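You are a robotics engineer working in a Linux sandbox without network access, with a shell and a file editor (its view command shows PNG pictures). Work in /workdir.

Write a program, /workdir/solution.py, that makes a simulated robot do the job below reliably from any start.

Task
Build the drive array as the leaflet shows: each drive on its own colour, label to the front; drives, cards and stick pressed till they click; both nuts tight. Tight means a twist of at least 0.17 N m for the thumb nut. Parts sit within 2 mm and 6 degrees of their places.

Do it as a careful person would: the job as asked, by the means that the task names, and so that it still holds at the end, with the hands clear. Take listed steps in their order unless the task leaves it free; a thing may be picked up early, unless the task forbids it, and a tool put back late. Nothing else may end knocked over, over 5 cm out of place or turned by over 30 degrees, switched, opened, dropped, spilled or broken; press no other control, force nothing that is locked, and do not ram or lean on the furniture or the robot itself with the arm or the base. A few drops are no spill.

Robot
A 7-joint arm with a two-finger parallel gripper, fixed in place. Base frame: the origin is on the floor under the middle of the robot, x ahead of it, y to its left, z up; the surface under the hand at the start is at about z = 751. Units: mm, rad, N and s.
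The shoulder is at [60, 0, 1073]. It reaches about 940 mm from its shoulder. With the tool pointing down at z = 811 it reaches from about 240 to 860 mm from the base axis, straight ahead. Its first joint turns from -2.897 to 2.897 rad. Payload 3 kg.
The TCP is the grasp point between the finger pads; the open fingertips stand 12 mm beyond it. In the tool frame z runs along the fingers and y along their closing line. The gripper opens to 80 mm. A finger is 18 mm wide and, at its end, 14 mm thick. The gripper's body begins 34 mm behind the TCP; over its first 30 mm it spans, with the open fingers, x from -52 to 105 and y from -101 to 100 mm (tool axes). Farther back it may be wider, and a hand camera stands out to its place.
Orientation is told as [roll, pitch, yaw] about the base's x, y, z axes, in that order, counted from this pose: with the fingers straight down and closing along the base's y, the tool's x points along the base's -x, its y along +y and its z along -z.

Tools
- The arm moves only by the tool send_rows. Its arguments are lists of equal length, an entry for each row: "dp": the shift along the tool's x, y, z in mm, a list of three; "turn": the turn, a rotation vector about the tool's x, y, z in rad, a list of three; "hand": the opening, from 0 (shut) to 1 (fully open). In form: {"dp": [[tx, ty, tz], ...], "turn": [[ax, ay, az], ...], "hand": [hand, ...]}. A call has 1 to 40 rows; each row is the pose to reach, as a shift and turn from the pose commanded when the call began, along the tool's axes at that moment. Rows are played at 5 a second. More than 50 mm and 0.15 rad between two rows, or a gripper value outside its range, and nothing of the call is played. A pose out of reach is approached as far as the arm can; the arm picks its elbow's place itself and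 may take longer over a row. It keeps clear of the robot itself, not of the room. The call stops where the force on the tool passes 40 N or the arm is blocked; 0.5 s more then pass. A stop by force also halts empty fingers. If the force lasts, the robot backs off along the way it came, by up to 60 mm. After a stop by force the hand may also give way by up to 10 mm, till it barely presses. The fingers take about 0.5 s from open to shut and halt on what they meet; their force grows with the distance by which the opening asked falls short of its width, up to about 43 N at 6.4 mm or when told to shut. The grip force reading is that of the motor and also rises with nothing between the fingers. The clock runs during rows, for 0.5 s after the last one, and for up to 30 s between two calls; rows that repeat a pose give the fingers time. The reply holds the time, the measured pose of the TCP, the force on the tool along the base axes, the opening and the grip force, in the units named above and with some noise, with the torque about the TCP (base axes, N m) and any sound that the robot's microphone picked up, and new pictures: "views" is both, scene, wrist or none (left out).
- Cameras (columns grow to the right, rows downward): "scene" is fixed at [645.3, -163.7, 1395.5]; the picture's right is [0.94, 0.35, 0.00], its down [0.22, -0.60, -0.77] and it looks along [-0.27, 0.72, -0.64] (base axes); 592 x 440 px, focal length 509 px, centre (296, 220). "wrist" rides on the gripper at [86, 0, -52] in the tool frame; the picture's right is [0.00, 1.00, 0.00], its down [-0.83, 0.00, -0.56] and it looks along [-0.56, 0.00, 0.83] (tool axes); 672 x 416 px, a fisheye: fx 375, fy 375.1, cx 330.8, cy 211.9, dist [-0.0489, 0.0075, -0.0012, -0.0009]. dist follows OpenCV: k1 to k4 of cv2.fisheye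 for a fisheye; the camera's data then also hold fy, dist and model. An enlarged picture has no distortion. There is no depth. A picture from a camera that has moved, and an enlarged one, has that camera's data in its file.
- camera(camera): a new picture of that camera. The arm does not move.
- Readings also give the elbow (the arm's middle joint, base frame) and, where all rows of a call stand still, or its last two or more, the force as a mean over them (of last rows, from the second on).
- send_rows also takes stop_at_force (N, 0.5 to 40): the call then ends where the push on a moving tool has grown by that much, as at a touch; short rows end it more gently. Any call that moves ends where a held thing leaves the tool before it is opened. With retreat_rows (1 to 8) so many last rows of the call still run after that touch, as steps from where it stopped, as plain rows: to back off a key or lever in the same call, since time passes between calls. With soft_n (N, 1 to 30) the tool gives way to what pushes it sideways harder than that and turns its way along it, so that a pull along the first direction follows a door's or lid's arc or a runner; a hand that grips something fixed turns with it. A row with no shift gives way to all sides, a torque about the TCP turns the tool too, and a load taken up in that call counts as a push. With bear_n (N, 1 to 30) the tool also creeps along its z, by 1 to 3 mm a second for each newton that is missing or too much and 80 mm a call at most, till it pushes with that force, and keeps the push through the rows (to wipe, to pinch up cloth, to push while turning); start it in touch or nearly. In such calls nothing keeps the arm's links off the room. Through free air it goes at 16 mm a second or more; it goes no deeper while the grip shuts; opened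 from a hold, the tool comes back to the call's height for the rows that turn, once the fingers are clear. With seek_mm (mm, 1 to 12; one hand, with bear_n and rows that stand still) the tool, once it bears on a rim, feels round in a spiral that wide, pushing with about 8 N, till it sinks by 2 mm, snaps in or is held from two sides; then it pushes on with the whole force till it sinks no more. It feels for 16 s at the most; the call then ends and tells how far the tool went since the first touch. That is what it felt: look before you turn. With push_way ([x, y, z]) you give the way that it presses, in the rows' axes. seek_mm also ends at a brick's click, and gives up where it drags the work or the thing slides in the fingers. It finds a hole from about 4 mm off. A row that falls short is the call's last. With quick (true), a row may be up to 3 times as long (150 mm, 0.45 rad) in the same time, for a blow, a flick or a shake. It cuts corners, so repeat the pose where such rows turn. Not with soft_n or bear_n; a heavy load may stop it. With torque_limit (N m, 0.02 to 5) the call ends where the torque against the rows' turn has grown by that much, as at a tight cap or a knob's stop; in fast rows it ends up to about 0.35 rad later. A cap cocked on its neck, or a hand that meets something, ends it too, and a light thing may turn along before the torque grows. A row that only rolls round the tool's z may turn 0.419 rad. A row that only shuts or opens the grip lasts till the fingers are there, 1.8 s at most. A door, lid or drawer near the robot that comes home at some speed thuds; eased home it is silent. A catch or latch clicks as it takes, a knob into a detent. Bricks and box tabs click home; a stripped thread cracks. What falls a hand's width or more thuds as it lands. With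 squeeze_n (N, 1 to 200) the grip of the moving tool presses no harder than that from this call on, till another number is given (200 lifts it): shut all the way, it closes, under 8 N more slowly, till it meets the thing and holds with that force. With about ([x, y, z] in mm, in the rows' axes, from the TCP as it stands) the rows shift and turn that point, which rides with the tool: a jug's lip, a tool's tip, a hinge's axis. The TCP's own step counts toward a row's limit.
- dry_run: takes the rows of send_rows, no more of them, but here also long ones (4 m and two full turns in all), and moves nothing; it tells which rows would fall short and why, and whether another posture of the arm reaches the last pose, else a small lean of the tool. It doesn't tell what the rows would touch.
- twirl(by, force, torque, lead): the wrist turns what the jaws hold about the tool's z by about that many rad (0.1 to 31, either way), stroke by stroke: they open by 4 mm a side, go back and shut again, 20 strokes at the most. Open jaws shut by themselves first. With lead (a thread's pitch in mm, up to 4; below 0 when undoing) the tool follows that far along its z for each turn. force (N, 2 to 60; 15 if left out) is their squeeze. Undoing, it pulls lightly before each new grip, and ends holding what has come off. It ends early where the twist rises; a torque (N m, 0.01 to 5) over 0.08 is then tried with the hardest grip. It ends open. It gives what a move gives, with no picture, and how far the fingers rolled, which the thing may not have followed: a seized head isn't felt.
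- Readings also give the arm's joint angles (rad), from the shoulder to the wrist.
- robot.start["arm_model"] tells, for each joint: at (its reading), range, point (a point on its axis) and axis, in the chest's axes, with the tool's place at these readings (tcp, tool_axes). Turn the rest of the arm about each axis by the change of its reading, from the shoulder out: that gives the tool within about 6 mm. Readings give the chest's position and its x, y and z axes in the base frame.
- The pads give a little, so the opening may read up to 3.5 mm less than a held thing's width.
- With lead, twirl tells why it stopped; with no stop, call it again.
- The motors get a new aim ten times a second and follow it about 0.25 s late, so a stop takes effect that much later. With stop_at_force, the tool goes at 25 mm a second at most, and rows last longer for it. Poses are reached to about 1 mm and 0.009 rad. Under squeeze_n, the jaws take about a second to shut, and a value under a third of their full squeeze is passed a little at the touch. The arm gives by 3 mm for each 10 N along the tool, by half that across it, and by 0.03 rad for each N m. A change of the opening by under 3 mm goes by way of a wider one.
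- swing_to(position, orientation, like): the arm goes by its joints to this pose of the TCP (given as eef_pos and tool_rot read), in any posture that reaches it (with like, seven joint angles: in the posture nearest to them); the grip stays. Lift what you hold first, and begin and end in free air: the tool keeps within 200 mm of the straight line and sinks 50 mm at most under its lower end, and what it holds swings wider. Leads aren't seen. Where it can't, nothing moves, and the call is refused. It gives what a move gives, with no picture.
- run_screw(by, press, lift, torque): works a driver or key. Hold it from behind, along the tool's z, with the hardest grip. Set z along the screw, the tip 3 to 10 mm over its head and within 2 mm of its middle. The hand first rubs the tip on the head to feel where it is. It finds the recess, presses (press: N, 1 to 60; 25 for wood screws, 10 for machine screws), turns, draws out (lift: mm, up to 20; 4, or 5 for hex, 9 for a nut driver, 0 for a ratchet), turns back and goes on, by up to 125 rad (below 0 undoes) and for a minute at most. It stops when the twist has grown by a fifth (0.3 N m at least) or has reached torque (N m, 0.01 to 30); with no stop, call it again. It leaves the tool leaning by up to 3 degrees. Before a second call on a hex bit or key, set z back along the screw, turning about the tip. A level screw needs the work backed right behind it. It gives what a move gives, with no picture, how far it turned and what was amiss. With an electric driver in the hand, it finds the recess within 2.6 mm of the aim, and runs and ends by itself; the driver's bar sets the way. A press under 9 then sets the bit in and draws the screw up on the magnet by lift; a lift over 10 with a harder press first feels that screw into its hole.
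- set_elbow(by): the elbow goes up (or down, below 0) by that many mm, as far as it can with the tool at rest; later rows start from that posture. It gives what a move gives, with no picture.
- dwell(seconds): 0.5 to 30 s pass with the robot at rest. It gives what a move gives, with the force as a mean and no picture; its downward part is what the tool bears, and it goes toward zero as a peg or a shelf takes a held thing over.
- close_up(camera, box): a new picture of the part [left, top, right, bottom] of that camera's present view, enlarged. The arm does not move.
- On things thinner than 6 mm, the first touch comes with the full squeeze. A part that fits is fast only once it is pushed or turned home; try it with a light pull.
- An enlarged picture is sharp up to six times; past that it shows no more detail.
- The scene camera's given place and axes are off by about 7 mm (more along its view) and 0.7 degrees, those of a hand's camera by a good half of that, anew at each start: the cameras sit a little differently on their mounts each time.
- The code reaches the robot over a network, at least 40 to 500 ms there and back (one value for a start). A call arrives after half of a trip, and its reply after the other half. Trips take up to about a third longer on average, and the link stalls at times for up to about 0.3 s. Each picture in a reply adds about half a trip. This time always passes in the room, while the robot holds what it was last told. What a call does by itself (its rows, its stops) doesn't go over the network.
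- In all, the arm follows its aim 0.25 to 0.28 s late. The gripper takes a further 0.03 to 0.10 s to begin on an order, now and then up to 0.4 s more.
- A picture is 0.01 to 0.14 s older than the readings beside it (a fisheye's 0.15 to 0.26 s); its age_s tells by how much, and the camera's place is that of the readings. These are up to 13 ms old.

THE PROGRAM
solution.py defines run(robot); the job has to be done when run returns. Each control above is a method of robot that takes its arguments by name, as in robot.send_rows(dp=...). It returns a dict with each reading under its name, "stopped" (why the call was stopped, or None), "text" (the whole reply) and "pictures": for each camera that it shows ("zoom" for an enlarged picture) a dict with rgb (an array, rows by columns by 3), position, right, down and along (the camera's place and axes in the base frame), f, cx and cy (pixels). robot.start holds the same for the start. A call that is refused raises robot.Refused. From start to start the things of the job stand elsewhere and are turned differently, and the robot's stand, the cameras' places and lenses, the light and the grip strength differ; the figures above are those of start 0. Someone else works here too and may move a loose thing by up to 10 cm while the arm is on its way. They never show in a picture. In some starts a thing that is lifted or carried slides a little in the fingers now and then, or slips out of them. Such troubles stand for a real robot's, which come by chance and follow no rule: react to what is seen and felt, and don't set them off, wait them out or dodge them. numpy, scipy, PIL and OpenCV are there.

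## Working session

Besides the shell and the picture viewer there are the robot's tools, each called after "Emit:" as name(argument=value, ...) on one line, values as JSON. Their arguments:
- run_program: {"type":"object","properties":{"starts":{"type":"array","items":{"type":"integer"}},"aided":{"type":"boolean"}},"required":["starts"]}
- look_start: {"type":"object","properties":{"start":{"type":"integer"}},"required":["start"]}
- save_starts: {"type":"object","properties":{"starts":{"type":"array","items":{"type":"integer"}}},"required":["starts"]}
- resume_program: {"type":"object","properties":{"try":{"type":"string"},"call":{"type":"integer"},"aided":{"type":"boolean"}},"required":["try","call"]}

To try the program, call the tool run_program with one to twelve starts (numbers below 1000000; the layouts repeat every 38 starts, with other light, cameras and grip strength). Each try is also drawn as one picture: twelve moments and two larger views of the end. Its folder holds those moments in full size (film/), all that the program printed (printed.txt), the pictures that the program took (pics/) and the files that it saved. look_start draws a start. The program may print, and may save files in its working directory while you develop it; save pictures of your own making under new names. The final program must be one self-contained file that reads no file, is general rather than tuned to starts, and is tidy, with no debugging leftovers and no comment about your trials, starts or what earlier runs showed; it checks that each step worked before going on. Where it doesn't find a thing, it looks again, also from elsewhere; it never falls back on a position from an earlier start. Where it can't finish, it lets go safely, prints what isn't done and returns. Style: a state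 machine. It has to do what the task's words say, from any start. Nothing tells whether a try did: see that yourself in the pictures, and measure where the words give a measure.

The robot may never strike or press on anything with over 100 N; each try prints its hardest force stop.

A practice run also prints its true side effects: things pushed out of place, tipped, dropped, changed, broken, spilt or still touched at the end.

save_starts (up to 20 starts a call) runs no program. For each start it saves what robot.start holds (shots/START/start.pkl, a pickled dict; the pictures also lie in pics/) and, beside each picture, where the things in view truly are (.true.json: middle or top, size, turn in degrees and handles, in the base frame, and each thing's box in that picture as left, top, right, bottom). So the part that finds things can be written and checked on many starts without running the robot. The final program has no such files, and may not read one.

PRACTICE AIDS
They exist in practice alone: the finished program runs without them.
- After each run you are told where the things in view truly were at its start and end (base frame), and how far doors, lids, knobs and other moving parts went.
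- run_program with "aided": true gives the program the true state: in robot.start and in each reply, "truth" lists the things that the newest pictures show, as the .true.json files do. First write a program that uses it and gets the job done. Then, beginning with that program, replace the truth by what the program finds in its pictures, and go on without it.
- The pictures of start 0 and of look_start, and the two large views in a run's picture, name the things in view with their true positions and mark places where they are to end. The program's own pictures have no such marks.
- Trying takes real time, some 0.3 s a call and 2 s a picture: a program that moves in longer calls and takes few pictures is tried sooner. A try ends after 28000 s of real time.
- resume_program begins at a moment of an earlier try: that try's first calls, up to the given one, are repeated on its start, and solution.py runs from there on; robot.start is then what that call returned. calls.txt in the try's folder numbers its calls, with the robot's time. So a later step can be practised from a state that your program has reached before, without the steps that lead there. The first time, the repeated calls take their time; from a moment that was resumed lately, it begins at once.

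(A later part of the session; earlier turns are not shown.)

```bash
cd /workdir && cat src/60_sight.py
```

```text
# ----------------------------------------------------------------------------- what is where

def levelled(pose, z):
    return flat(*pose[:2, 3], z, yaw_of(pose))


def padded(model, pose, margin):
    corners = apply(pose, model.corners)
    return corners + margin * unit(corners - corners.mean(0))


def gap_between(model, A, B):
    """How far the corners of a model move, at most, from one pose to the other."""
    return np.linalg.norm(apply(A, model.corners) - apply(B, model.corners), axis=1).max()


# The face that tells how a part is turned: its normal, and points on it.
FACES = {
    'card': (np.array([1.0, 0, 0]), np.array([(0.9, y, z) for y in range(-12, 13, 3) for z in range(27, 43, 3)])),
    'drive': (np.array([0, -1.0, 0]),
              np.array([(x, -4.7, z) for x in (-24, -21, -18, -5, 0, 5, 18, 21, 24) for z in range(80, 93, 3)])),
}


def face_vote(kind, shades, seen):
    """From 1 if the points show a card's plain red side or a drive's label, to -1 for heat sink or hub."""
    if kind == 'card':
        return np.clip((np.median(shades[seen, 0]) - 0.42) / 0.3, -1, 1)
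    hub = np.abs(FACES[kind][1][:, 0]) < 10
    if min(seen[hub].mean(), seen[~hub].mean()) < 0.4:
        return 0.0
    return np.clip((0.38 - np.median(shades[seen & hub, 2]) + np.median(shades[seen & ~hub, 2])) / 0.3, -1, 1)


# pose: of a part in the tool's axes; sure: whether both cameras show it so; slid: whether it is clearly not as it was
Held = namedtuple('Held', 'pose sure slid')


class Scene:
    """Where the mat, the chassis and the parts are, and the looks that tell it.

    pictures: the last wide ones; sights, marks: the pictures and the fits that calibrate the scene camera.
    """
    SCENE_DOUBT = [6, 6, 6, 10, 10, 10] + [0.02] * 6

    def __init__(self, arm):
        self.arm, self.eyes, self.parts = arm, Eyes(arm), leaflet_parts()
        self.room = self.chassis = None
        self.pictures, self.sights, self.marks, self.surveys = [], [], [], 0

    def others(self, part=None):
        """(model, pose) of the chassis and of all parts in sight but this one."""
        return [(MODELS['chassis'], self.chassis)] + [(p.model, p.pose) for p in self.parts
                                                      if p is not part and p.pose is not None]

    def obstacles(self, part=None):
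        return self.others(part) + [p.holder for p in self.parts if p.holder]

    def free_seats(self, part):
        taken = [p.seat for p in self.parts if p.done and p.kind == part.kind]
        return [self.chassis @ seat @ twin for seat in part.seats
                if all(distance(seat, T) > 5 for T in taken) for twin in part.twins]

    def planner(self, part, grips=None):
        return Planner(self.room, self.obstacles(part), part, grips)

    def free_height(self, part, tool, opening, least):
        """How far above that pose the hand has room all round, and at least that far."""
        relief = Relief(self.room.mat, self.obstacles(part))
        heights = least + np.arange(0, 160, 5.0)
        tools = np.array([raised(tool, h) for h in heights])
        gaps = np.minimum(relief.finger_gap(tools, opening), relief.gaps(tools, BODY_SKIN).min(-1))
        return heights[np.argmax(np.r_[gaps[:-1] > 6, True])]

    def cost_of_order(self, first, second):
        """What the two parts of a step cost the planner if they are set in in this order."""
        seats = self.free_seats(first)
        plan = self.planner(first).plan(first.pose, seats)
        seat = min(seats, key=lambda T: gap_between(first.model, T, plan.end))
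        obstacles = [(model, seat if pose is first.pose else pose) for model, pose in self.obstacles(second)]
        seats = [T for T in self.free_seats(second) if distance(T, seat) > 5]
        return min(plan.cost, 99) + min(Planner(self.room, obstacles, second).plan(second.pose, seats).cost, 50)

    # ------------------------------------------------------------------------- getting about

    def rise(self, outline=HAND_CORNERS):
        """Straight up, till the hand and its load are above everything."""
        top = self.room.aloft(self.arm.aim, outline)
        if distance(self.arm.aim, top) > 4 and not self.arm.feel(top, 8, 15):
            raise Trouble(f'the hand was stopped as it rose ({self.arm.stopped})', 'recover')

    def travel(self, goal, outline=HAND_CORNERS):
        """Straight up, across above everything, and straight down; a drifted elbow is righted high up."""
        arm, room = self.arm, self.room
        self.rise(outline)
        if abs(arm.joints[2]) > 0.4 and arm.feel(raised(arm.aim, 80), 8, 15):
            arm.swing(arm.aim)
        over = room.aloft(goal, outline)
        if not (all(arm.swing(stop) for stop in room.route(arm.aim, over, outline))
                and (distance(over, goal) < 0.5 or arm.feel(goal, 5, 15))):
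            raise Trouble(f'the arm was stopped on its way ({arm.stopped})', 'recover')

    def step_aside(self, outline=HAND_CORNERS):
        """Takes the arm to where it hides least from the scene camera, above all of the chassis."""
        board, things = apply(self.chassis, ring(rounded(270, 150, 20), 20)[0]), np.array([T[:3, 3] for _, T in self.others()])

        def merit(tool):
            lens, (posture, gap) = self.eyes.lens('scene', tool), self.room.margin(tool, outline)
            seen = 3 * lens.shows(board).mean() + lens.shows(things + 40 * UP).mean()
            return seen - distance(tool, self.arm.home) / 1000 - 9 * (gap < 30 or posture.slack < 0.05)

        self.travel(max((self.room.aloft(flat(yaw=yaw) @ self.arm.home, outline) for yaw in np.arange(-6, 7) * 0.15), key=merit), outline)

    def look_from(self, target, distances, cost):
        """Goes to the viewpoint for which cost(tools, joints, lines of sight) is least."""
        tools, joints = self.room.viewpoints(target, distances)
        if not len(tools):
            tools, joints = self.room.viewpoints(target, range(200, 600, 40), 10)
        if not len(tools):
            raise Trouble('the hand camera cannot be brought over it', 'search')
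        now = self.arm.chain.solve(self.arm.aim).joints
        effort = 0.08 * np.abs(joints - now).max(1) + 0.15 * np.abs(joints[:, 3]) + (tools[:, 2, 3] - TABLE) / 1000
        self.travel(tools[np.argmin(cost(tools, joints, tools[:, :3, :3] @ CAMERA_AXES[2]) + effort)])

    def wide_picture(self):
        picture = self.eyes.picture('wrist')
        balance(picture, apply(self.room.mat, lattice(range(-380, 381, 20), range(-170, 171, 20), 0)))
        self.eyes.casts['wrist'] = picture.cast
        return picture

    def close_picture(self, part, pose, margin=8, camera='wrist'):
        return self.eyes.picture(camera, padded(part.model, pose, margin))

    def side_look(self, part, merit, next_tool, margin=15):
        """A close picture of a part, from where merit(camera) is high and the next tool pose is near."""
        following = self.arm.chain.solve(next_tool).joints
        self.look_from(apply(part.pose, UP * 0.7 * part.model.height), (190, 230, 270, 310), lambda tools, joints, _: (
            0.15 * np.abs(joints - following).max(1) - [merit(self.eyes.lens('wrist', T)) for T in tools]))
        return self.close_picture(part, part.pose, margin)

    def look_at(self, part, next_tool):
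        """A close picture whose edges fix the part's place on the table well in every direction."""
        model, others, floor = part.model, self.others(part), self.floor(part.pose)

        def merit(lens):
            edges = Edges(lens, model, part.pose, 0, others, floor)
            J = slopes(edges, part.pose, free_basis(model, part.pose[:3, :3])[:2], model.middle)
            return 0.7 * np.log(np.linalg.eigvalsh(J.T * edges.weight @ J)[0] + 0.3)

        return self.side_look(part, merit, next_tool)

    # ------------------------------------------------------------------------- chassis, mat and cameras

    def orient(self, pictures):
        """Finds the chassis and the mat roughly, in a picture of each camera."""
        views = [Overview([p], flat(450, 0, TABLE), (900, 1500), 5) for p in pictures.values()]
        score, self.chassis = max((view.find(chassis_template())[0] for view in views), key=lambda found: found[0])
        for camera, picture in pictures.items():
            balance(picture, apply(self.chassis, ring(rounded(310, 190, 0), 10)[0]))
            self.eyes.casts[camera] = picture.cast
        view = Overview(list(pictures.values()), flat(*self.chassis[:3, 3]), (1300, 1300), 10)
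        mat = view.find(mat_template(), allowed=np.linalg.norm(view.grid, axis=-1) < 220)[0][1]
        self.room = Room(self.arm.chain, mat @ flat(yaw=np.pi * (mat[:2, 1] @ mat[:2, 3] > 0)))
        return score > 0.11

    def seek_chassis(self, picture, pose, size):
        """Fits the chassis in a picture, within a patch of that size round the pose."""
        model = MODELS['chassis']
        if size:
            pose = Overview([picture], pose, (size, size), 3).find(chassis_template())[0][1]
        return fit([picture], model, pose, free_basis(model), [14, 14, 8, 10], [4, 4, 4, 4, 2, 2], UP * 20)

    def calibrate_hand_camera(self):
        """Looks at the chassis from all round, to learn its place and how the camera sits."""
        pictures, fits = [], []
        for k, roll in enumerate(np.linspace(1.6, -3.1, 8)):
            self.look_from(apply(self.chassis, UP * 20), (230, 270, 310, 350), lambda tools, joints, sights: (
                np.abs(joints[:, 5] - roll) + 2 * np.abs(np.arccos(-tools[:, 2, 2]) - 0.6 * (k % 2))))
            pictures.append(self.eyes.picture('wrist', apply(self.chassis, rounded(260, 140, 20))))
            fits.append(self.seek_chassis(pictures[-1], self.chassis, 0 if k else 420))
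            if fits[-1].quality < 0.4:
                return False
            self.chassis = levelled(fits[-1].pose, TABLE)
        for _ in range(3):
            self.eyes.mounts['wrist'], self.chassis, misfit = calibrate(
                [(p, MODELS['chassis']) for p in pictures], levelled(self.chassis, self.chassis[2, 3]), fits,
                [4, 4, 4, 10, 10, 10, 20, 20, 20, 20, 0.15, 0.15])
            if misfit < 0.22:
                break
            fits = [self.seek_chassis(picture, self.chassis, 0) for picture in pictures]
        return misfit < 0.35

    def calibrate_scene_camera(self):
        """Learns how the scene camera sits: roughly from the chassis, then from all that has been found."""
        model = MODELS['chassis']
        self.eyes.mounts['scene'] = np.zeros(6)
        pictures = [self.eyes.picture('scene', padded(model, self.chassis, 10))]
        found = self.seek_chassis(pictures[0], self.chassis, 360)
        if found.quality < 0.4:
            return False
        self.eyes.mounts['scene'] = calibrate([(pictures[0], model)], self.chassis, [found], self.SCENE_DOUBT)[0]
        self.marks = [fit(pictures, Group([(model, self.chassis)]), np.eye(4), free_basis(model)[:2], [], [1, 1])]
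        for kinds in (('drive',), ('card', 'filter', 'stick', 'memory')):
            members = [(p.model, p.pose) for p in self.parts if p.kind in kinds and p.pose is not None]
            if members:
                group = Group(members)
                pictures.append(self.eyes.picture('scene', padded(group, np.eye(4), 10)))
                self.marks.append(fit(pictures[-1:], group, np.eye(4), free_basis(group)[:2], [7, 7], [3, 3],
                                      floor=self.room.table + 18))
        self.sights = [(picture, Group(self.others())) for picture in pictures]
        self.eyes.mounts['scene'], _, misfit = calibrate(self.sights, np.eye(4), self.marks, self.SCENE_DOUBT)
        return misfit < 0.5

    def refine_scene_camera(self, part, held, pictures):
        """Learns more of the scene camera from a part aloft, if the hand camera shows that it has not slid."""
        near, far = pictures
        kept = fit([near], part.model, near.carrier @ held, free_basis(part.model), [], [0.3] * 6)
        if kept.quality > 0.8 and evidence(kept) > 4:
            group = Group([(part.model, kept.pose)])
            found = fit([far], group, np.eye(4), np.c_[far.axes[:2], np.zeros((2, 3))], [4, 4], [3, 3])
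            if found.quality > 0.7 and evidence(found) > 8 and found.spread.max() < 0.3:
                self.sights.append((far, group))
                self.marks.append(found)
                self.eyes.mounts['scene'] = calibrate(self.sights, np.eye(4), self.marks, self.SCENE_DOUBT)[0]

    def refit_chassis(self, pictures, about=np.zeros(3), load=()):
        """Corrects the chassis' place, most exactly about a point on it; tells whether it was seen.

        It is sought with all that is built on it, where it was and where its template shows it;
        its own edges then set it right, if enough of them show.
        """
        model, basis = MODELS['chassis'], free_basis(MODELS['chassis'])[:3]
        whole = Group([(model, np.eye(4))] + [(p.model, p.seat) for p in self.parts if p.done])
        loose = [(p.model, p.pose) for p in self.parts if not p.done and p.pose is not None] + list(load)
        view = Overview(pictures, self.chassis @ flat(yaw=-0.7), (500, 500), 3)
        shown = view.find(chassis_template()._replace(period=1.4))[0][1]
        still, *moved = (fit(pictures, whole, pose, basis, limits, [1, 1, 0.5], about, loose)
                         for pose, limits in ((self.chassis, []), (self.chassis, [3, 3, 2]), (shown, [6, 6, 4])))
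        found = max([still] + [f for f in moved if f.quality > still.quality + 0.04 and evidence(f, 0.45) > 10],
                    key=lambda f: f.quality)
        if found.quality < 0.52:
            return False
        self.move_chassis(found.pose)
        bare = fit(pictures, model, self.chassis, basis, [], [0.5, 0.5, 0.25], about, self.others()[1:] + list(load))
        if evidence(bare) > 15:
            self.move_chassis(bare.pose)
        return True

    def check_chassis(self, about, load):
        """Refits the chassis from where the hand is, with the scene camera too if the hand camera shows little."""
        corners = apply(self.chassis, rounded(250, 132, 20))
        near = self.eyes.picture('wrist', corners)
        plenty = len(Edges(near, MODELS['chassis'], self.chassis, 0, self.others()[1:] + load).points) > 60
        if plenty and self.refit_chassis([near], about, load):
            return True
        far = self.eyes.picture('scene', corners)
        return self.refit_chassis([near, far], about, load) or self.refit_chassis([far], about, load)

    def move_chassis(self, pose):
        self.chassis = pose
        for part in self.parts:
            if part.done:
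                part.pose = pose @ part.seat

    def measure_mat(self):
        """Fits the mat in the wide pictures; tells how far that moves it."""
        room, model = self.room, MODELS['mat']
        rough = Overview(self.pictures, room.mat, (1600, 700), 5).find(mat_template()._replace(period=0.01))[0][1]
        rough = Overview(self.pictures, rough, (940, 520), 4).find(mat_template())[0][1]
        rough = levelled(rough @ flat(yaw=np.pi * (rough[:3, 0] @ room.mat[:3, 0] < 0)), self.chassis[2, 3])
        fits = [fit(self.pictures, model, rough @ flat(0, y), free_basis(model)[:3], [5, 5, 3], [3, 3, 3])
                for y in (-10, 0, 10)]
        self.room = Room(room.chain, max(fits, key=lambda f: f.quality).pose)
        return distance(room.mat, self.room.mat)

    def measure_leaflet(self):
        model = MODELS['leaflet']
        found = fit(self.pictures + [self.eyes.picture('scene')], model, self.room.mat @ flat(-60, -260),
                    free_basis(model)[:3], [60, 30, 30], [30, 20, 20], np.zeros(3))
        if found.quality > 0.35:
            self.room.leaflet = found.pose

    # ------------------------------------------------------------------------- the parts

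    def sweep(self):
        """Takes wide pictures all over the mat, each time from other places."""
        mat, side = self.room.mat, (-1) ** self.surveys
        self.pictures = []
        for x, y in ((-300, 0), (-160, 90), (-100, -90), (50, 90), (150, -90), (290, 90), (330, -90)):
            self.look_from(apply(mat, (x + 25 * (self.surveys % 3), side * y, 0)), (320, 360), lambda tools, _, sights: (
                np.arccos(np.clip(-sights[:, 2], -1, 1)) + 0.5 * np.abs(tools[:, :3, 1] @ mat[:3, 1])))
            self.pictures.append(self.wide_picture())
        self.surveys += 1

    def take_stock(self):
        """Brings the places of all loose parts up to date with the wide pictures."""
        for part in self.parts:
            if not part.done and part.pose is not None and self.fit_loose(part, self.pictures, part.pose, 2).quality < 0.45:
                part.lose()
        self.detect([p for p in self.parts if p.pose is None])

    def in_holder(self, pose):
        return upright(pose) and pose[2, 3] > self.room.table + 3

    def floor(self, pose):
        """How much of a part's foot is out of sight: little on the table, more in a holder."""
        return 11 if self.in_holder(pose) else 1 if upright(pose) else -1

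    def fit_loose(self, part, pictures, pose, reach):
        """Fits a part that rests on the table or in its holder, or else leans in some way."""
        model, others, floor = part.model, self.others(part), self.floor(pose)
        basis, lean = free_basis(model, pose[:3, :3]), 1.5 if floor > 1 else 0.4
        limits = [reach, reach, min(reach, 3)] if part.turns or not upright(pose) else [reach, reach]
        found = fit(pictures, model, pose, basis, limits, [2, 2, 2, 0.3, lean, lean], others=others, floor=floor)
        top = UP * model.height if upright(pose) else model.middle
        overhang = apply(inverse(self.room.mat), found.pose[:3, 3])[0] - TABLE_END
        if upright(pose) and overhang > 2:
            turn = found.pose[:3, :3].T @ self.room.mat[:3, 1] * overhang / model.height
            leaning = found.pose @ frame(top, rot(turn)) @ frame(-top)
            return fit(pictures, model, leaning, basis, [2, 2], [1, 1, 1, 0.3, 0.7, 0.7], top, others, floor)
        if 0.25 < found.quality < 0.7:
            tipped = fit(pictures, model, found.pose, basis[[4, 5, 3, 0, 1, 2]], [5, 5, 2], [2, 2, 1, 1, 1, 1],
                         top, others, floor)
            if tipped.quality > found.quality + 0.15:
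                found = tipped
        return found._replace(pose=part.bedded(found.pose, self.room.table))

    def open_to(self, part, points):
        """Which points lie on the table, and not where the part has been sought in vain."""
        x, y, _ = np.moveaxis(apply(inverse(self.room.mat), points), -1, 0)
        allowed = (np.abs(x) < MAT[0] / 2 + 25) & (y > -MAT[1] / 2 - 60) & (y < MAT[1] / 2 + 25)
        for miss in part.misses:
            allowed &= np.linalg.norm((points - miss)[..., :2], axis=-1) > 25
        return allowed & (self.room.wall_gap(points) > 0)

    def beside(self, points, things):
        """Which points lie neither under nor over the (model, pose) pairs."""
        return np.all([solid.gap(apply(inverse(pose), points * [1, 1, 0] + UP * apply(pose, solid.middle))) > 5
                       for model, pose in things for solid in model.solids[:2]], axis=0)

    def detect(self, parts):
        """Looks for the parts in the wide pictures, as they rest on the table, the most distinct ones first."""
        view = Overview(self.pictures, self.room.mat, MAT + 120, 1.6)
        points = apply(self.room.mat, view.grid)
        for part in sorted(parts, key=lambda p: p.colour in ('white', 'black', 'steel')):
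            allowed, best = self.open_to(part, points) & self.beside(points, self.others(part)), 0.06
            for rest in part.likely_rests():
                period = 2 * np.pi if part.kind == 'comb' or not upright(rest) else np.pi if part.turns else 1e-3
                for score, spot in view.find(part_template(part.model, part.colours, rest, period), 4, allowed=allowed):
                    found = self.fit_loose(part, self.pictures, spot @ rest, 3)
                    if found.quality > 0.45 and score * found.quality ** 2 > best:
                        best, part.pose = score * found.quality ** 2, found.pose
            if part.pose is not None:
                part.facing = 0.0
                self.settle_facing(part, self.pictures)
                if self.in_holder(part.pose) and part.holder is None:
                    part.holder = part.holder_at(part.pose)

    def guess(self, part):
        """Puts a lost part where the wide pictures show a patch of its colour that nothing else accounts for."""
        view, best = Overview(self.pictures, self.room.mat, MAT + 120, 3), 0.0
        width = part.model.solids[part.colours.index(part.colour)].half.mean() / view.step
        same = [(p.model, p.pose) for p in self.parts if p.colour == part.colour and p.pose is not None]
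        for z in (4, 12, 20, 28, 36, 48, 70, 100, 135):
            points, like = apply(self.room.mat, view.grid + UP * z), view.colour_map(z, part.colour)
            score = cv2.GaussianBlur(like, (0, 0), 0.5 * width) - cv2.GaussianBlur(like, (0, 0), 2 * width)
            score *= self.open_to(part, points) & self.beside(points, same)
            if z > 40:
                score *= ~self.beside(points, self.others(part))
            if part.last is not None:
                score /= 1 + (np.linalg.norm((points - part.last[:3, 3])[..., :2], axis=-1) / 300) ** 2
            if score.max() > best:
                best, part.pose = score.max(), frame(points.reshape(-1, 3)[score.argmax()] - part.model.middle)

    def study(self, part):
        """Looks at a part from three sides, to tell how it lies and which way round."""
        pictures, model, others = [], part.model, self.others(part)
        middle = apply(part.pose, model.middle)

        def merit(lens):
            way = unit(lens.eye - middle)
            apart = min([np.linalg.norm(way - unit(p.eye - middle)) for p in pictures] + [1.0])
            return 2 * apart - way[2] + 2 * lens.shows(apply(part.pose, model.corners), others).mean()

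        def settled(pose):
            basis = free_basis(model, pose[:3, :3])
            return refit(pictures, fit(pictures, model, pose, basis, [], [1.5] * 6, others=others), model, basis, others=others)

        while len(pictures) < 3:
            pictures.append(self.side_look(part, merit, self.arm.aim, 40))
        best = max(map(settled, [part.pose, *Hunt(pictures, part, self.room.table).find(middle, 8)]), key=evidence)
        turned = [settled(best.pose @ turned_over(model, turn)) for turn in np.pi * np.eye(3)]
        best = max([best] + turned, key=lambda f: evidence(f) + 4 * upright(f.pose))
        if best.quality < 0.55:
            part.pose, part.misses = None, part.misses + [middle]
            raise Trouble('it is not where it was sought', 'search')
        part.pose, part.strayed, part.facing, part.misses = part.alike(best.pose)[0], False, 0.0, []
        self.settle_facing(part, pictures)

    def settle_facing(self, part, pictures):
        """Adds up what tells how a card or drive is turned, and turns its pose round if need be."""
        if part.kind not in FACES:
            return
        (normal, points), others = FACES[part.kind], self.others(part)
        for (sign, pose), picture in itertools.product(((1, part.pose), (-1, part.pose @ flat(yaw=np.pi))), pictures):
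            world = apply(pose, points)
            seen = picture.shows(world, others)
            slant = unit(picture.eye - world.mean(0)) @ pose[:3, :3] @ normal
            if slant > 0.2 and seen.mean() > 0.4:
                shades = shade(sample(picture.rgb, picture.project(world))) - picture.cast
                part.facing += sign * min(slant / 0.35, 1) * face_vote(part.kind, shades, seen)
        if part.facing < 0:
            part.pose, part.facing = part.pose @ flat(yaw=np.pi), -part.facing

    def look_at_face(self, part, slant):
        (normal, points), others = FACES[part.kind], self.others(part)
        probes = np.vstack([apply(part.pose @ flat(yaw=yaw), points[::4]) for yaw in (0, np.pi)])

        def merit(lens):
            return 2 * lens.shows(probes, others).mean() - 3 * abs(abs(lens.axes[2] @ part.pose[:3, :3] @ normal) - slant)

        self.settle_facing(part, [self.side_look(part, merit, self.arm.aim)])

    def showing_pose(self, part, held, tool, outline):
        """The tool pose, raised, turned and shifted so that the scene camera sees the held part from its side."""
        room, pivot = self.room, apply(tool @ held, part.model.middle)
        spots = [pivot] + [p for p in pivot + circle(240, 0)[::2] if room.on_mat(p, 60)]
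        best, best_score = room.aloft(tool, outline), -np.inf
        for spot, angle in itertools.product(spots, np.radians(range(-90, 91, 15))):
            turned = room.aloft(shifted(spun(tool, pivot, angle), spot - pivot), outline)
            effort = 0.06 * abs(angle) + 0.04 * bool(angle) + 0.15 * (spot is not pivot)
            posture, gap = room.margin(turned, outline)
            if posture.slack > 0 and gap > (20 if effort else 0) and 0.75 - effort > best_score:
                lens, pose = self.eyes.lens('scene', turned), turned @ held
                points = apply(pose, part.model.seen_edges(apply(inverse(pose), lens.eye))[0])
                slant = abs(unit(lens.eye - turned[:3, 3]) @ turned[:3, 1])
                score = lens.shows(points).mean() * (0.25 + min(slant, 0.5)) - effort
                if score > best_score:
                    best, best_score = turned, score
        return best

    def held_pictures(self, part, held):
        corners = np.vstack([padded(part.model, raised(self.arm.pose @ held, -slide), 8) for slide in (0, 20)])
        return [self.eyes.picture(camera, corners) for camera in ('wrist', 'scene')]

    def fit_held(self, part, held, pictures, pivots):
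        """How the part is Held; it is sought where it was, and where it may have slid or pivoted to."""
        model, tool, pad = part.model, pictures[0].carrier, apply(inverse(held), PAD)
        across, none = held[1, :3], np.zeros(3)
        down = unit(np.cross(across, np.cross(across, (tool @ held)[2, :3])))
        along, turn = np.cross(across, down), 1 / np.linalg.norm(model.corners - pad, axis=1).max()
        basis = np.array([np.r_[down, none], np.r_[along, none], np.r_[none, across * turn],
                          np.r_[across, none], np.r_[none, along * turn], np.r_[none, down * turn]])
        starts = [(slide, 0, pivot / turn) for slide in range(0, 29, 7) for pivot in pivots]
        starts += [(0, shift, 0) for shift in (8, -8, 16, -16) if any(pivots)]
        tries = [(none, [], 0.5), (none, [1.5] * 3, 1)] + [(np.array(start), [4] * 3, 1) for start in starts]
        kept, near, *far = (fit(pictures, model, twisted(tool @ held, basis[:3], start, pad), basis, limits,
                                [doubt] * 3 + [0.4, 0.3, 0.3], pad, self.others(part)) for start, limits, doubt in tries)
        found = max(far, key=lambda f: f.quality)
        if found.quality < 0.75 and any(pivots):
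            found = refit(pictures, found, model, basis, pad, self.others(part))
        if found.quality < max(near.quality + 0.15, 0.55):
            found = near
        slid = (kept.quality < min(found.quality - 0.2, 0.5) and evidence(found) > 10
                and gap_between(model, found.pose, tool @ held) > 1.8)
        views = sum(len(e.points) > 12 for e in found.edges)
        return Held(inverse(tool) @ found.pose, found.quality > 0.6 and views == 2, slid)

    def fit_seated(self, part, seat, heights):
        """Fits of a part over its seat, one near each of the heights."""
        corners = np.vstack([padded(part.model, raised(seat, h), 8) for h in heights])
        pictures = [self.eyes.picture(camera, corners) for camera in ('wrist', 'scene')]
        basis = free_basis(part.model)[[3, 0, 1, 2, 4, 5]]
        return [fit(pictures, part.model, raised(seat, h), basis, [1.5], [1, 0.5, 0.5, 0.5, 0.7, 0.7],
                    others=self.others(part), floor=min(part.entry, 12) * (part.kind != 'nut')) for h in heights]
```

```bash
cd /workdir && cat t58.py t48.py t28.py t12.py sn.py; cat devtail.py
```

```text
from sn import *
import sys,time
for a in sys.argv[1:]:
    run,n=a.split(':'); job=job_at(run,int(n)); sc=job.scene; part=job.part
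    if part.pose is None: part.pose=part.last
    pl=sc.planner(part); take=pl.take(part.pose); leave=pl.leave(sc.free_seats(part),np.isfinite(take.cost))
    print(a,part.name,'parked',part.parked,'up',part.pose[2].round(2),'grips',len(pl.grips),'takes',np.isfinite(take.cost).sum(),'direct %.1f'%pl.join(take,leave,True).cost)
    for rest in part.rests:
        f=pl.feasible(raised(rest,sc.room.table)); both=f&np.isfinite(take.cost)
        b=[pl.join(take,pl.choose([p],pl.TAKE,both),False) for p in pl.stands(rest)] if both.any() else []
        b=min(b,key=lambda p:p.cost) if b else None
        print('  rest',rest[2].round(1),'regrips',part.regrips(rest),'feasible',f.sum(),'both',both.sum(),b and 'cost %.1f grip %.1f w%.0f'%(b.cost,b.grip.cost,b.grip.width))
from sn import *
import sys,time
for a in sys.argv[1:]:
    run,n=a.split(':'); job=job_at(run,int(n)); sc=job.scene; part=job.part
    if part.pose is None: part.pose=part.last
    part.pose=part.bedded(part.pose,sc.room.table)
    t0=time.time(); r=sc.planner(part).plan(part.pose,sc.free_seats(part))
    print(a,part.name,'cost %.1f'%r.cost,'turn %.0f'%np.degrees(r.turn),np.round(r.openings),r.seated,'w%.0f'%r.grip.width,r.end[2,:3].round(1),'%.0fs'%(time.time()-t0))
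from t12 import *
np.set_printoptions(precision=1,suppress=True)
rng=np.random.default_rng(int(sys.argv[1])); kinds=sys.argv[2].split(',')
def settle(T):
    k=np.abs(T[2,:3]).argmax(); v=T[:3,k]*np.sign(T[2,k]); R=rot(np.cross(v,UP))@T[:3,:3]; R=rot(np.cross(R[:,k]*np.sign(T[2,k]),UP))@R; return resting(p.model,R)
def side(T): k=np.abs(T[2,:3]).argmax(); return ('XYU' if T[2,k]>0 else 'xyz')[k]
for kind in kinds:
    t0=time.time(); g=grips_all_round(kind); print(kind,len(g),'%.1fs'%(time.time()-t0))
    for sd in KINDS[kind].sides:
      for rep in range(int(sys.argv[3])):
        s=int(rng.integers(38)); C,parts,room=setup(s); P=[p for p in parts if p.kind==kind]
        if not P: continue
        p=P[0]
        for q in parts:
            if q.step<p.step: q.pose=seats_of(C,parts,q)[0]; q.done=True
        rel=Relief(room.mat,obstacles(C,parts,p))
        while True:
            T=flat(*(p.pose[:2,3]+rng.normal(0,60,2)),752,rng.uniform(0,6.3))@lying(p.model,sd); m=apply(inverse(room.mat),apply(T,p.model.corners))
            if rel.gaps(raised(T,1),skin(p.model.solids,5)).min()>3 and (np.abs(m[:,:2])<MAT/2).all(): break
        p.pose=T; out=[]
        for k in range(3):
            t0=time.time(); r=Planner(room,obstacles(C,parts,p),p).plan(p.pose,seats_of(C,parts,p))
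            if np.isinf(r.cost): out.append('NONE take%.1f'%Planner(room,obstacles(C,parts,p),p).take(p.pose).cost.min()); break
            a,b=r.start@r.grip.hold,r.end@r.grip.hold
            out.append('%s>%s %.1f(g%.1f) w%d %d/%d %.0fs'%(side(p.pose),'SEAT' if r.seated else side(r.end),r.cost,r.grip.cost,r.grip.width,np.degrees(np.arccos(-a[2,2]))*np.sign(a[2,0]),np.degrees(np.arccos(-b[2,2]))*np.sign(b[2,0]),time.time()-t0))
            if r.seated or upright(r.end): break
            p.pose=r.end if kind=='memory' and r.end[2,2]>.5 else flat(*r.end[:2,3],752,0)@settle(r.end); p.parked+=1
        print('  ',s,'r%d'%np.linalg.norm(T[:2,3]-[60,0]),' | '.join(out),flush=True)
from t10 import *
import sys
ROOMS=pickle.load(open('tmp/rooms.pkl','rb')); mats={s:v[0] for s,v in ROOMS.items()}
KEY={'battery':'battery','memory':'memory','card':'controller','filter':'filter','stick':'stick','fan':'fan','comb':'comb','sleeve':'sleeve','plate':'plate','nut':'nut'}
def layout(s):
    T=truth_all(s); parts=leaflet_parts(); used=[]
    for p in parts:
        key=KEY.get(p.kind) or p.colours[1]+' array'
        c=[t for t in T if key in t['name'] and not any(t is u for u in used)]
        if not c: continue
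        t=c[0]; used.append(t)
        p.pose=flat(*t['centre'][:2],752+p.lifted,np.radians(t['yaw']))@{'comb':flat(2.3,0,0,np.pi),'card':flat(4)}.get(p.kind,np.eye(4))
    t=[t for t in T if 'chassis' in t['name']][0]
    return flat(*t['centre'][:2],752,np.radians(t['yaw'])),[p for p in parts if p.pose is not None]
def obstacles(C,parts,p): return [(MODELS['chassis'],C)]+[(q.model,q.pose) for q in parts if q is not p]+[q.holder for q in parts if q.holder]
def seats_of(C,parts,p): return np.array([C@x@t for x in p.seats if not any(q.done and q.kind==p.kind and distance(q.pose,C@x)<1 for q in parts) for t in p.twins])
def setup(s):
    C,parts=layout(s); room=Room(Chain(pickle.load(open(f'shots/{s}/start.pkl','rb'))),mats[s]); room.leaflet=ROOMS[s][1]
    for p in parts:
        if p.lifted: p.holder=p.holder_at(p.pose)
        if p.kind=='sleeve' and apply(inverse(room.mat),p.pose[:3,3])[0]>412:
            y=apply(inverse(room.mat),p.pose[:3,3])[1]; p.pose=room.mat@frame((417,y,0),rot([0,.165,0]))
    return C,parts,room
def tell(p,r,pose=None):
    h=r.grip.hold; e=r.end[2,3]-752-p.seats[0][2,3] if r.seated else 0; a=np.degrees(angle_between(pose,r.start)) if pose is not None and p.turns==1 else 0
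    return '%s %.1f w%d l%d o%d z%d'%(p.kind[:4],r.cost,r.grip.width,round(np.degrees(lean_of(h))),np.linalg.norm(apply(h,PAD)[:2]),p.model.height-apply(h,PAD)[2])+(' E%d'%round(e) if e>1 else '')+(' T%d'%round(a) if a>1 else '')
def do(C,parts,room,p):
    pl=Planner(room,obstacles(C,parts,p),p); seats=seats_of(C,parts,p)
    r=pl.plan(p.pose,seats); txt=''; cost=r.cost; pose=p.pose
    if np.isfinite(r.cost) and not r.seated:
        txt='VIA '+tell(p,r,pose)+' > '; pose=r.end; r=pl.plan(r.end,seats)
    if not np.isfinite(r.cost):
        txt=p.kind.upper()+(' NONE-pick' if np.isinf(pl.take(p.pose).cost.min()) else '')+(' NONE-place' if np.isinf(pl.leave(seats).cost.min()) else '')+' r=%d'%np.linalg.norm(p.pose[:2,3]-[60,0]); p.pose=seats[0]
    else: txt+=tell(p,r,pose); p.pose=min(seats,key=lambda T:distance(T,r.end)+angle_between(T,r.end))
    p.done=True
    return cost,txt
if __name__=='__main__':
  for s in map(int,sys.argv[1:]):
    C,parts,room=setup(s); out=[]; t0=time.time()
    for step in sorted({p.step for p in parts}):
        L=[p for p in parts if p.step==step]; keep=[p.pose for p in L]; res=[]
        for order in itertools.permutations(L):
            for p,T in zip(L,keep): p.pose,p.done=T,False
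            r=[do(C,parts,room,p) for p in order]; res.append((sum(min(c,99) for c,_ in r),r,[p.pose for p in L]))
            if res[-1][0]<(1 if step==2 else 12): break
        _,r,poses=min(res,key=lambda v:v[0])
        for p,T in zip(L,poses): p.pose=T
        out+=[t for c,t in r if c>3.6 or len(sys.argv)<4]
    print(s,'%.0fs'%(time.time()-t0),' | '.join(out),flush=True)
from showfit import *
import glob,re
np.set_printoptions(precision=2,suppress=True,linewidth=200)
def unpacked(v):
    p=Picture.__new__(Picture); vars(p).update(v); p.rgb=cv2.imdecode(v['jpg'],1); return p
def snaps(run): return sorted(int(re.findall(r'snap(\d+)',f)[0]) for f in glob.glob('runs/%s/snap*.pkl'%run))[1:]
def snap(run,n=None):
    z=pickle.load(open('runs/%s/snap0.pkl'%run,'rb')); d=pickle.load(open('runs/%s/snap%d.pkl'%(run,n or snaps(run)[0]),'rb'))
    d['pics']=[unpacked(v) for v in z['pics']]; d['start']=z['start']
    d['scenepic']=Picture(z['start']['pictures']['scene'],np.eye(4),d['eyes']['mounts']['scene'],[])
    return d
def sheet(ims,w=3):
    while len(ims)%w: ims.append(ims[0]*0)
    Image.fromarray(np.vstack([np.hstack(ims[i:i+w]) for i in range(0,len(ims),w)])).save('tmp/v.png')
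class FakeRobot:
    def __init__(s,start): s.start=start
def job_at(run,n):
    d=snap(run,n); job=Job(FakeRobot(d['start'])); vars(job.arm).update(d['arm']); vars(job).update(d['job']); sc=job.scene; vars(sc).update(d['scene']); vars(sc.eyes).update(d['eyes'])
    sc.room=Room(job.arm.chain,d['mat']); sc.room.leaflet=d['leaflet']; sc.pictures=d['pics']; order=[]
    for v in d['parts']:
        p=next(p for p in sc.parts if p.name==v['name']); vars(p).update({k:x for k,x in v.items() if k not in('entry','click','seats','weight','early','rests')}); order.append(p)
    if d['part'] is not None: job.part=order[d['part']]
    return job
def brief(T): return '%s r%s'%(T[:3,3].round(1),np.degrees(rotvec(T[:3,:3])).round(1))

# ---- development wrapper
import pickle, time, os, traceback
np.set_printoptions(precision=2, suppress=True, linewidth=220)
import sys,types
_M=types.ModuleType('core'); sys.modules['core']=_M
for _c in (Solid,Model,Plan,Grip): _c.__module__='core'; setattr(_M,_c.__name__,_c)
LOG=open('log.txt','w'); T0=time.time()
def log(*a): print(*a,file=LOG,flush=True)
def brief(T): return '%s r%s'%(T[:3,3].round(1),np.degrees(rotvec(T[:3,:3])).round(1))
class Spy:
    def __init__(s,robot,n=0): s.r=robot; s.n=n; s.start=robot.start; s.Refused=robot.Refused; s.job=None; s.pics=0; s.inhand=None
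    def __getattr__(s,name):
        def call(**kw):
            try: r=getattr(s.r,name)(**kw)
            except s.Refused as e: log('    REFUSED',name,str(e)[:200]); s.n+=1; raise
            s.n+=1
            if 'truth' in r and s.job: watch(s,r)
            if 'eef_pos' not in r: s.pics+=1; return r
            extra=[l for l in r['text'].split('\n') if l.split(':')[0] not in ('t','eef_pos','tool_rot','contact_force','wrist_torque','opening','grip_force','joint angles','elbow','chest position','chest axes','mean force','mean torque') and not l.startswith('joints allow')]
            extra=['STOP' if l.startswith('stopped in row') and 'as much as was asked' in l else l for l in extra]
            opts={k:(np.round(v,2).tolist()) for k,v in kw.items() if k not in('dp','turn','hand','like','orientation','position')}
            j=s.job; rel=''
            T=j and shifted(frame(r['eef_pos'],Rotation.from_euler('xyz',r['tool_rot']).as_matrix()@TOOL_DOWN),j.arm.bias)
            if j and j.held is not None and j.state in('insert','park'): rel='rel '+brief(inverse(j.goal)@T@j.held)
            elif j and j.state in('press','tighten'): rel='tcp '+str(apply(inverse(j.goal),T[:3,3]).round(1))+(' left %.1f'%(T[2,3]-j.target[2,3]) if j.state=='press' else ' q%s'%np.round(r['joint angles'],1) if name=='twirl' else '')
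            extra=[l for l in extra if not l.startswith('stops so far')]
            if extra or rel or (j and j.state=='pick' and kw.get('dp') and not np.any(kw['dp'])):
                log('    #%d %s'%(s.n,name[:5]),len(kw.get('dp',())),opts or '','t%.0f'%r['t'],'F',r.get('mean force',r['contact_force']),'Q',r.get('mean torque',r['wrist_torque']),'o',r['opening'],rel,' | '.join(extra)[:400])
            return r
        return call
SEEN=[]; KEY={'card':'controller'}
def watch(s,r):
    j=s.job; things=r['truth']; things=things.get('things',things) if isinstance(things,dict) else things
    tool=frame(r['eef_pos'],Rotation.from_euler('xyz',r['tool_rot']).as_matrix()@TOOL_DOWN) if 'eef_pos' in r else j.arm.read
    for t in things:
        c=np.array(t['centre']); rel=apply(inverse(tool),c)
        if j.held is not None and KEY.get(j.part.kind,j.part.kind) in t['name'] and (j.part.kind!='drive' or j.part.colours[1] in t['name']) and np.linalg.norm(rel-apply(j.held,j.part.model.middle))<35:
            d=apply(inverse(tool@j.held),c)-j.part.model.middle; v=np.r_[d,t.get('tilt',0),np.degrees(wrapped(np.radians(t['yaw'])-yaw_of(tool@j.held),np.pi))]
            if getattr(s,'inhand',None) is None or s.inhand[0] is not j.held or np.abs(v-s.inhand[1]).max()>1.9: log('    HELD #%d'%s.n,j.state,t['name'],v.round(1)); s.inhand=(j.held,v)
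            SEEN.append((t['name'],c,t['yaw'],t.get('tilt',0))); del SEEN[:-400]
        elif not any(n==t['name'] and np.linalg.norm(c-p)<2.5 and abs(wrapped(y-t['yaw'],360))<4 and abs(k-t.get('tilt',0))<4 for n,p,y,k in SEEN+FIRST):
            if any(n==t['name'] for n,*_ in FIRST) and s.n>32: log('    TRUTH #%d'%s.n,j.state,t['name'],c,t['yaw'],t.get('tilt'))
            FIRST.append((t['name'],c,t['yaw'],t.get('tilt',0)))
FIRST=[]
def packed(p): return dict({a:b for a,b in vars(p).items() if a not in('tone','rgb','past_robot')},jpg=cv2.imencode('.jpg',p.rgb,[1,95])[1])
def unpacked(v):
    p=Picture.__new__(Picture); vars(p).update(v); p.rgb=cv2.imdecode(v['jpg'],1); return p
FITS=[]
def keep(tag,model,pictures,pose,f,more=''):
    name=next((n for n,m in MODELS.items() if m is model),'?')
    log('    fit',len(FITS),tag,name,'q%.2f'%f.quality,[len(e.points) for e in f.edges],'d',brief(inverse(pose)@f.pose),more,'s%.2f'%f.spread[:2].max())
    FITS.append(0); pickle.dump((name,[packed(p) for p in pictures],pose,f.pose),open('fit%03d.pkl'%(len(FITS)-1),'wb'))
_fit=fit; LAST=[]
def fit(pictures,model,pose,*a,**k):
    f=_fit(pictures,model,pose,*a,**k); LAST[:]=[pictures]; FL.append(f); del FL[:-60]
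    return f
JOB=[]
_loose,_held,_seated=Scene.fit_loose,Scene.fit_held,Scene.fit_seated
def loose(s,part,pictures,pose,reach):
    f=_loose(s,part,pictures,pose,reach)
    if len(pictures)<=2 or (len(pictures)==3 and reach==2): keep('loose',part.model,pictures,pose,f)
    return f
FL=[]
_refine=Scene.refine_scene_camera
def refine(s,part,held,pictures):
    if not s.sights: return
    n=len(s.marks); _refine(s,part,held,pictures)
    if len(s.marks)>n: log('    refined by',s.marks[-1].pose[:3,3].round(1),s.eyes.mounts['scene'].round(1))
Scene.refine_scene_camera=refine
_refit=Scene.refit_chassis
def refit_(s,pictures,*a):
    FL.clear(); before=s.chassis; ok=_refit(s,pictures,*a)
    keep('',MODELS['chassis'],pictures[:2],before,FL[-1]._replace(pose=s.chassis),' '.join('%d'%(100*f.quality) for f in FL)+' NOT'*(not ok)); return ok
Scene.refit_chassis=refit_
def held_(s,part,held,pictures,pivots):
    FL.clear(); r=_held(s,part,held,pictures,pivots); tool=LAST[0][0].carrier; b=max(FL,key=lambda f:f.quality)
    keep('held',part.model,LAST[0],tool@held,b,'nom q%.2f %s'%(FL[0].quality,(inverse(tool@held)@FL[0].pose)[:3,3].round(1))+' SURE'*bool(r.sure)+' SLID'*bool(r.slid)); return r
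def seated(s,part,seat,heights):
    fits=_seated(s,part,seat,heights); b=max(fits,key=lambda f:f.quality)
    keep('seated',part.model,LAST[0],seat,b,' '.join('%d'%(100*f.quality) for f in fits[:8])); return fits
Scene.fit_loose,Scene.fit_held,Scene.fit_seated=loose,held_,seated
def snapshot(job,spy):
    sc=job.scene; d=dict(n=spy.n,arm={k:v for k,v in vars(job.arm).items() if k not in('robot','chain')},
        job={k:v for k,v in vars(job).items() if k not in('robot','arm','scene','part')},mat=sc.room.mat,leaflet=sc.room.leaflet,part=sc.parts.index(job.part) if job.part else None,
        scene={k:v for k,v in vars(sc).items() if k not in('arm','eyes','parts','room','pictures','sights','marks')},eyes=dict(mounts=sc.eyes.mounts,casts=sc.eyes.casts),
        parts=[{k:v for k,v in vars(p).items() if k not in('model',)} for p in sc.parts])
    if not os.path.exists('snap0.pkl'): pickle.dump(dict(start=spy.start,pics=[packed(p) for p in sc.pictures]),open('snap0.pkl','wb'))
    pickle.dump(d,open('snap%d.pkl'%spy.n,'wb'))
def restore(robot,folder,n):
    z=pickle.load(open(folder+'/snap0.pkl','rb')); d=pickle.load(open(folder+'/snap%d.pkl'%n,'rb'))
    spy=Spy(robot,n); spy.start=z['start']; job=Job(spy); vars(job.arm).update(d['arm']); vars(job).update(d['job']); sc=job.scene; vars(sc).update(d['scene']); vars(sc.eyes).update(d['eyes'])
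    sc.room=Room(job.arm.chain,d['mat']); sc.room.leaflet=d['leaflet']; sc.pictures=[unpacked(v) for v in z['pics']]; order=[]
    for v in d['parts']:
        p=next(p for p in sc.parts if p.name==v['name']); vars(p).update({k:x for k,x in v.items() if k not in('entry','click','seats','weight','early','rests')}); order.append(p)
    if d['part'] is not None: job.part=order[d['part']]
    return spy,job
def drop(job,rng):
    arm,sc=job.arm,job.scene; o=job.outline(); top=sc.room.aloft(arm.aim,o); mode='rise' if rng.random()<0.65 else 'swing'; tilt=h=0
    try:
        if mode=='rise':
            h=rng.uniform(0.1,1)*(top-arm.aim)[2,3]; arm.feel(raised(arm.aim,h),8,15)
            if h>50 and rng.random()<0.7:
                tilt=rng.uniform(0,0.35); a=rng.uniform(0,6.3); T=frame(arm.aim[:3,3],rot(tilt*np.array([np.cos(a),np.sin(a),0]))@arm.aim[:3,:3])
                if sc.room.margin(T,o)[1]>10 and h>(top-arm.aim)[2,3]*0.7: arm.feel(T,5,15)
            arm.grip=min(80,arm.opening+6); arm.rest(6)
        else:
            goal=sc.room.aloft(job.plan.end@inverse(job.held),o); s=rng.uniform(0.1,0.9); path=arm.chain.sweep(arm.chain.solve(top).joints,arm.chain.solve(goal).joints)
            T=sc.room.aloft(path[int(s*len(path))],o); sc.travel(T,o); way=unit((goal-top)[:3,3]*[1,1,0]); arm.grip=min(80,arm.opening+6); h=s
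            arm.rows([shifted(T,way*12*k) for k in (1,2,3,3,3,3)])
    except Trouble as t: log('   (%s)'%t.args[0])
    arm.holding=False; job.setbacks+=1; job.state=job.trace(); log('DROPPED',job.part.name,mode,'%.1f tilt%.2f'%(h,tilt),job.state)
_study=Scene.study; _side=Scene.side_look; SIDE=[]
def side(s,*a,**k):
    p=_side(s,*a,**k); SIDE.append(p); del SIDE[:-3]; return p
def study(s,part):
    p0=part.pose; FL.clear()
    try: _study(s,part)
    finally:
        if FL: keep('study',part.model,list(SIDE),p0,max(FL[-16:],key=lambda f:f.quality),'-> '+('NONE' if part.pose is None else 'mid %s z%s'%(apply(part.pose,part.model.middle).round(1),part.pose[2,:3].round(2))))
Scene.study,Scene.side_look=study,side
DROPS={}; RESUME=None; ONLY=None; HOOK=None; Job.PATIENCE=7
_print=print; ERR=[]
def guarded(f):
    def g(s):
        try: return f(s)
        except Trouble: raise
        except Exception: ERR.append(traceback.format_exc()); raise
    return g
for _n in 'orient survey search choose locate shove pick lift carry examine park align insert release check press tighten lost recover finish give_up'.split(): setattr(Job,_n,guarded(getattr(Job,_n)))
def print(*a,**k):
    if not k: _print('TROUBLE',*a,file=LOG,flush=True)
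    if not k and 'broke off' in str(a) and ERR: log('CRASH',ERR[-1])
    _print(*a,**k)
def run(robot):
    if RESUME: spy,job=restore(robot,*RESUME)
    else: spy=Spy(robot); job=Job(spy)
    spy.job=job; last=None; JOB[:]=[job]; skipped=0
    global ONLY
    rng=np.random.default_rng(int(abs(spy.start['pictures']['scene']['position'][0])*1000)); dropping={p.name for p in job.scene.parts if rng.random()<DROPS.get(p.kind,0)}
    if HOOK and HOOK(job): return
    while job.state!='end':
        st=job.state
        if job.scene.room and st in('choose','locate','insert','tighten','examine','pick','check','press','search','lost','finish'): snapshot(job,spy)
        if st=='choose':
            if last in('survey','search'):
                if last=='search': pickle.dump([packed(p) for p in job.scene.pictures],open('wide%d.pkl'%spy.n,'wb'))
                if last=='survey': log('mount',job.scene.eyes.mounts,'chassis',brief(job.scene.chassis),'mat',brief(job.scene.room.mat))
                for p in job.scene.parts:
                    if not p.done: log('   at',p.name,None if p.pose is None else brief(p.pose),round(p.facing,2) or '')
            if ONLY: job.scene.parts.sort(key=lambda p:not any(k in p.name for k in ONLY))
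            if ONLY and all(p.done for p in job.scene.parts if any(k in p.name for k in ONLY)): break
        log('#%d pic%d %s %s (%.0fs)'%(spy.n,spy.pics,st,job.part.name if job.part and st=='locate' else '',time.time()-T0))
        try: job.step()
        except Exception: log(traceback.format_exc()); _print('CRASH',traceback.format_exc()[-400:]); break
        if st=='lift' and job.state=='carry' and job.part.name in dropping and not RESUME: dropping.remove(job.part.name); drop(job,rng)
        if st=='locate' and job.state=='pick':
            p=job.plan; h=p.grip.hold
            log('    plan %.1f w%.0f lean%.0f pad'%(p.cost,p.grip.width,np.degrees(lean_of(h))),apply(h,PAD).round(1),np.round(p.openings,1),p.seated,'z%.0f'%(p.end[2,3]-752),'' if upright(p.start) else 'FALLEN %s>%s'%(p.start[2,:3].round(1),p.end[2,:3].round(1)),'turn%.0f'%np.degrees(p.turn) if p.turn else '',round(job.part.facing,2) or '')
        if st=='give_up' and job.part and skipped<3:
            skipped+=1; job.part.done=True; job.part.seat=job.part.seats[0] if job.part.seat is None else job.part.seat; job.held=None; job.arm.holding=False; job.state='choose'; job.setbacks=0
        last=st
    _print('done',sum(p.done for p in job.scene.parts)-skipped,'real %.0fs'%(time.time()-T0))
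```

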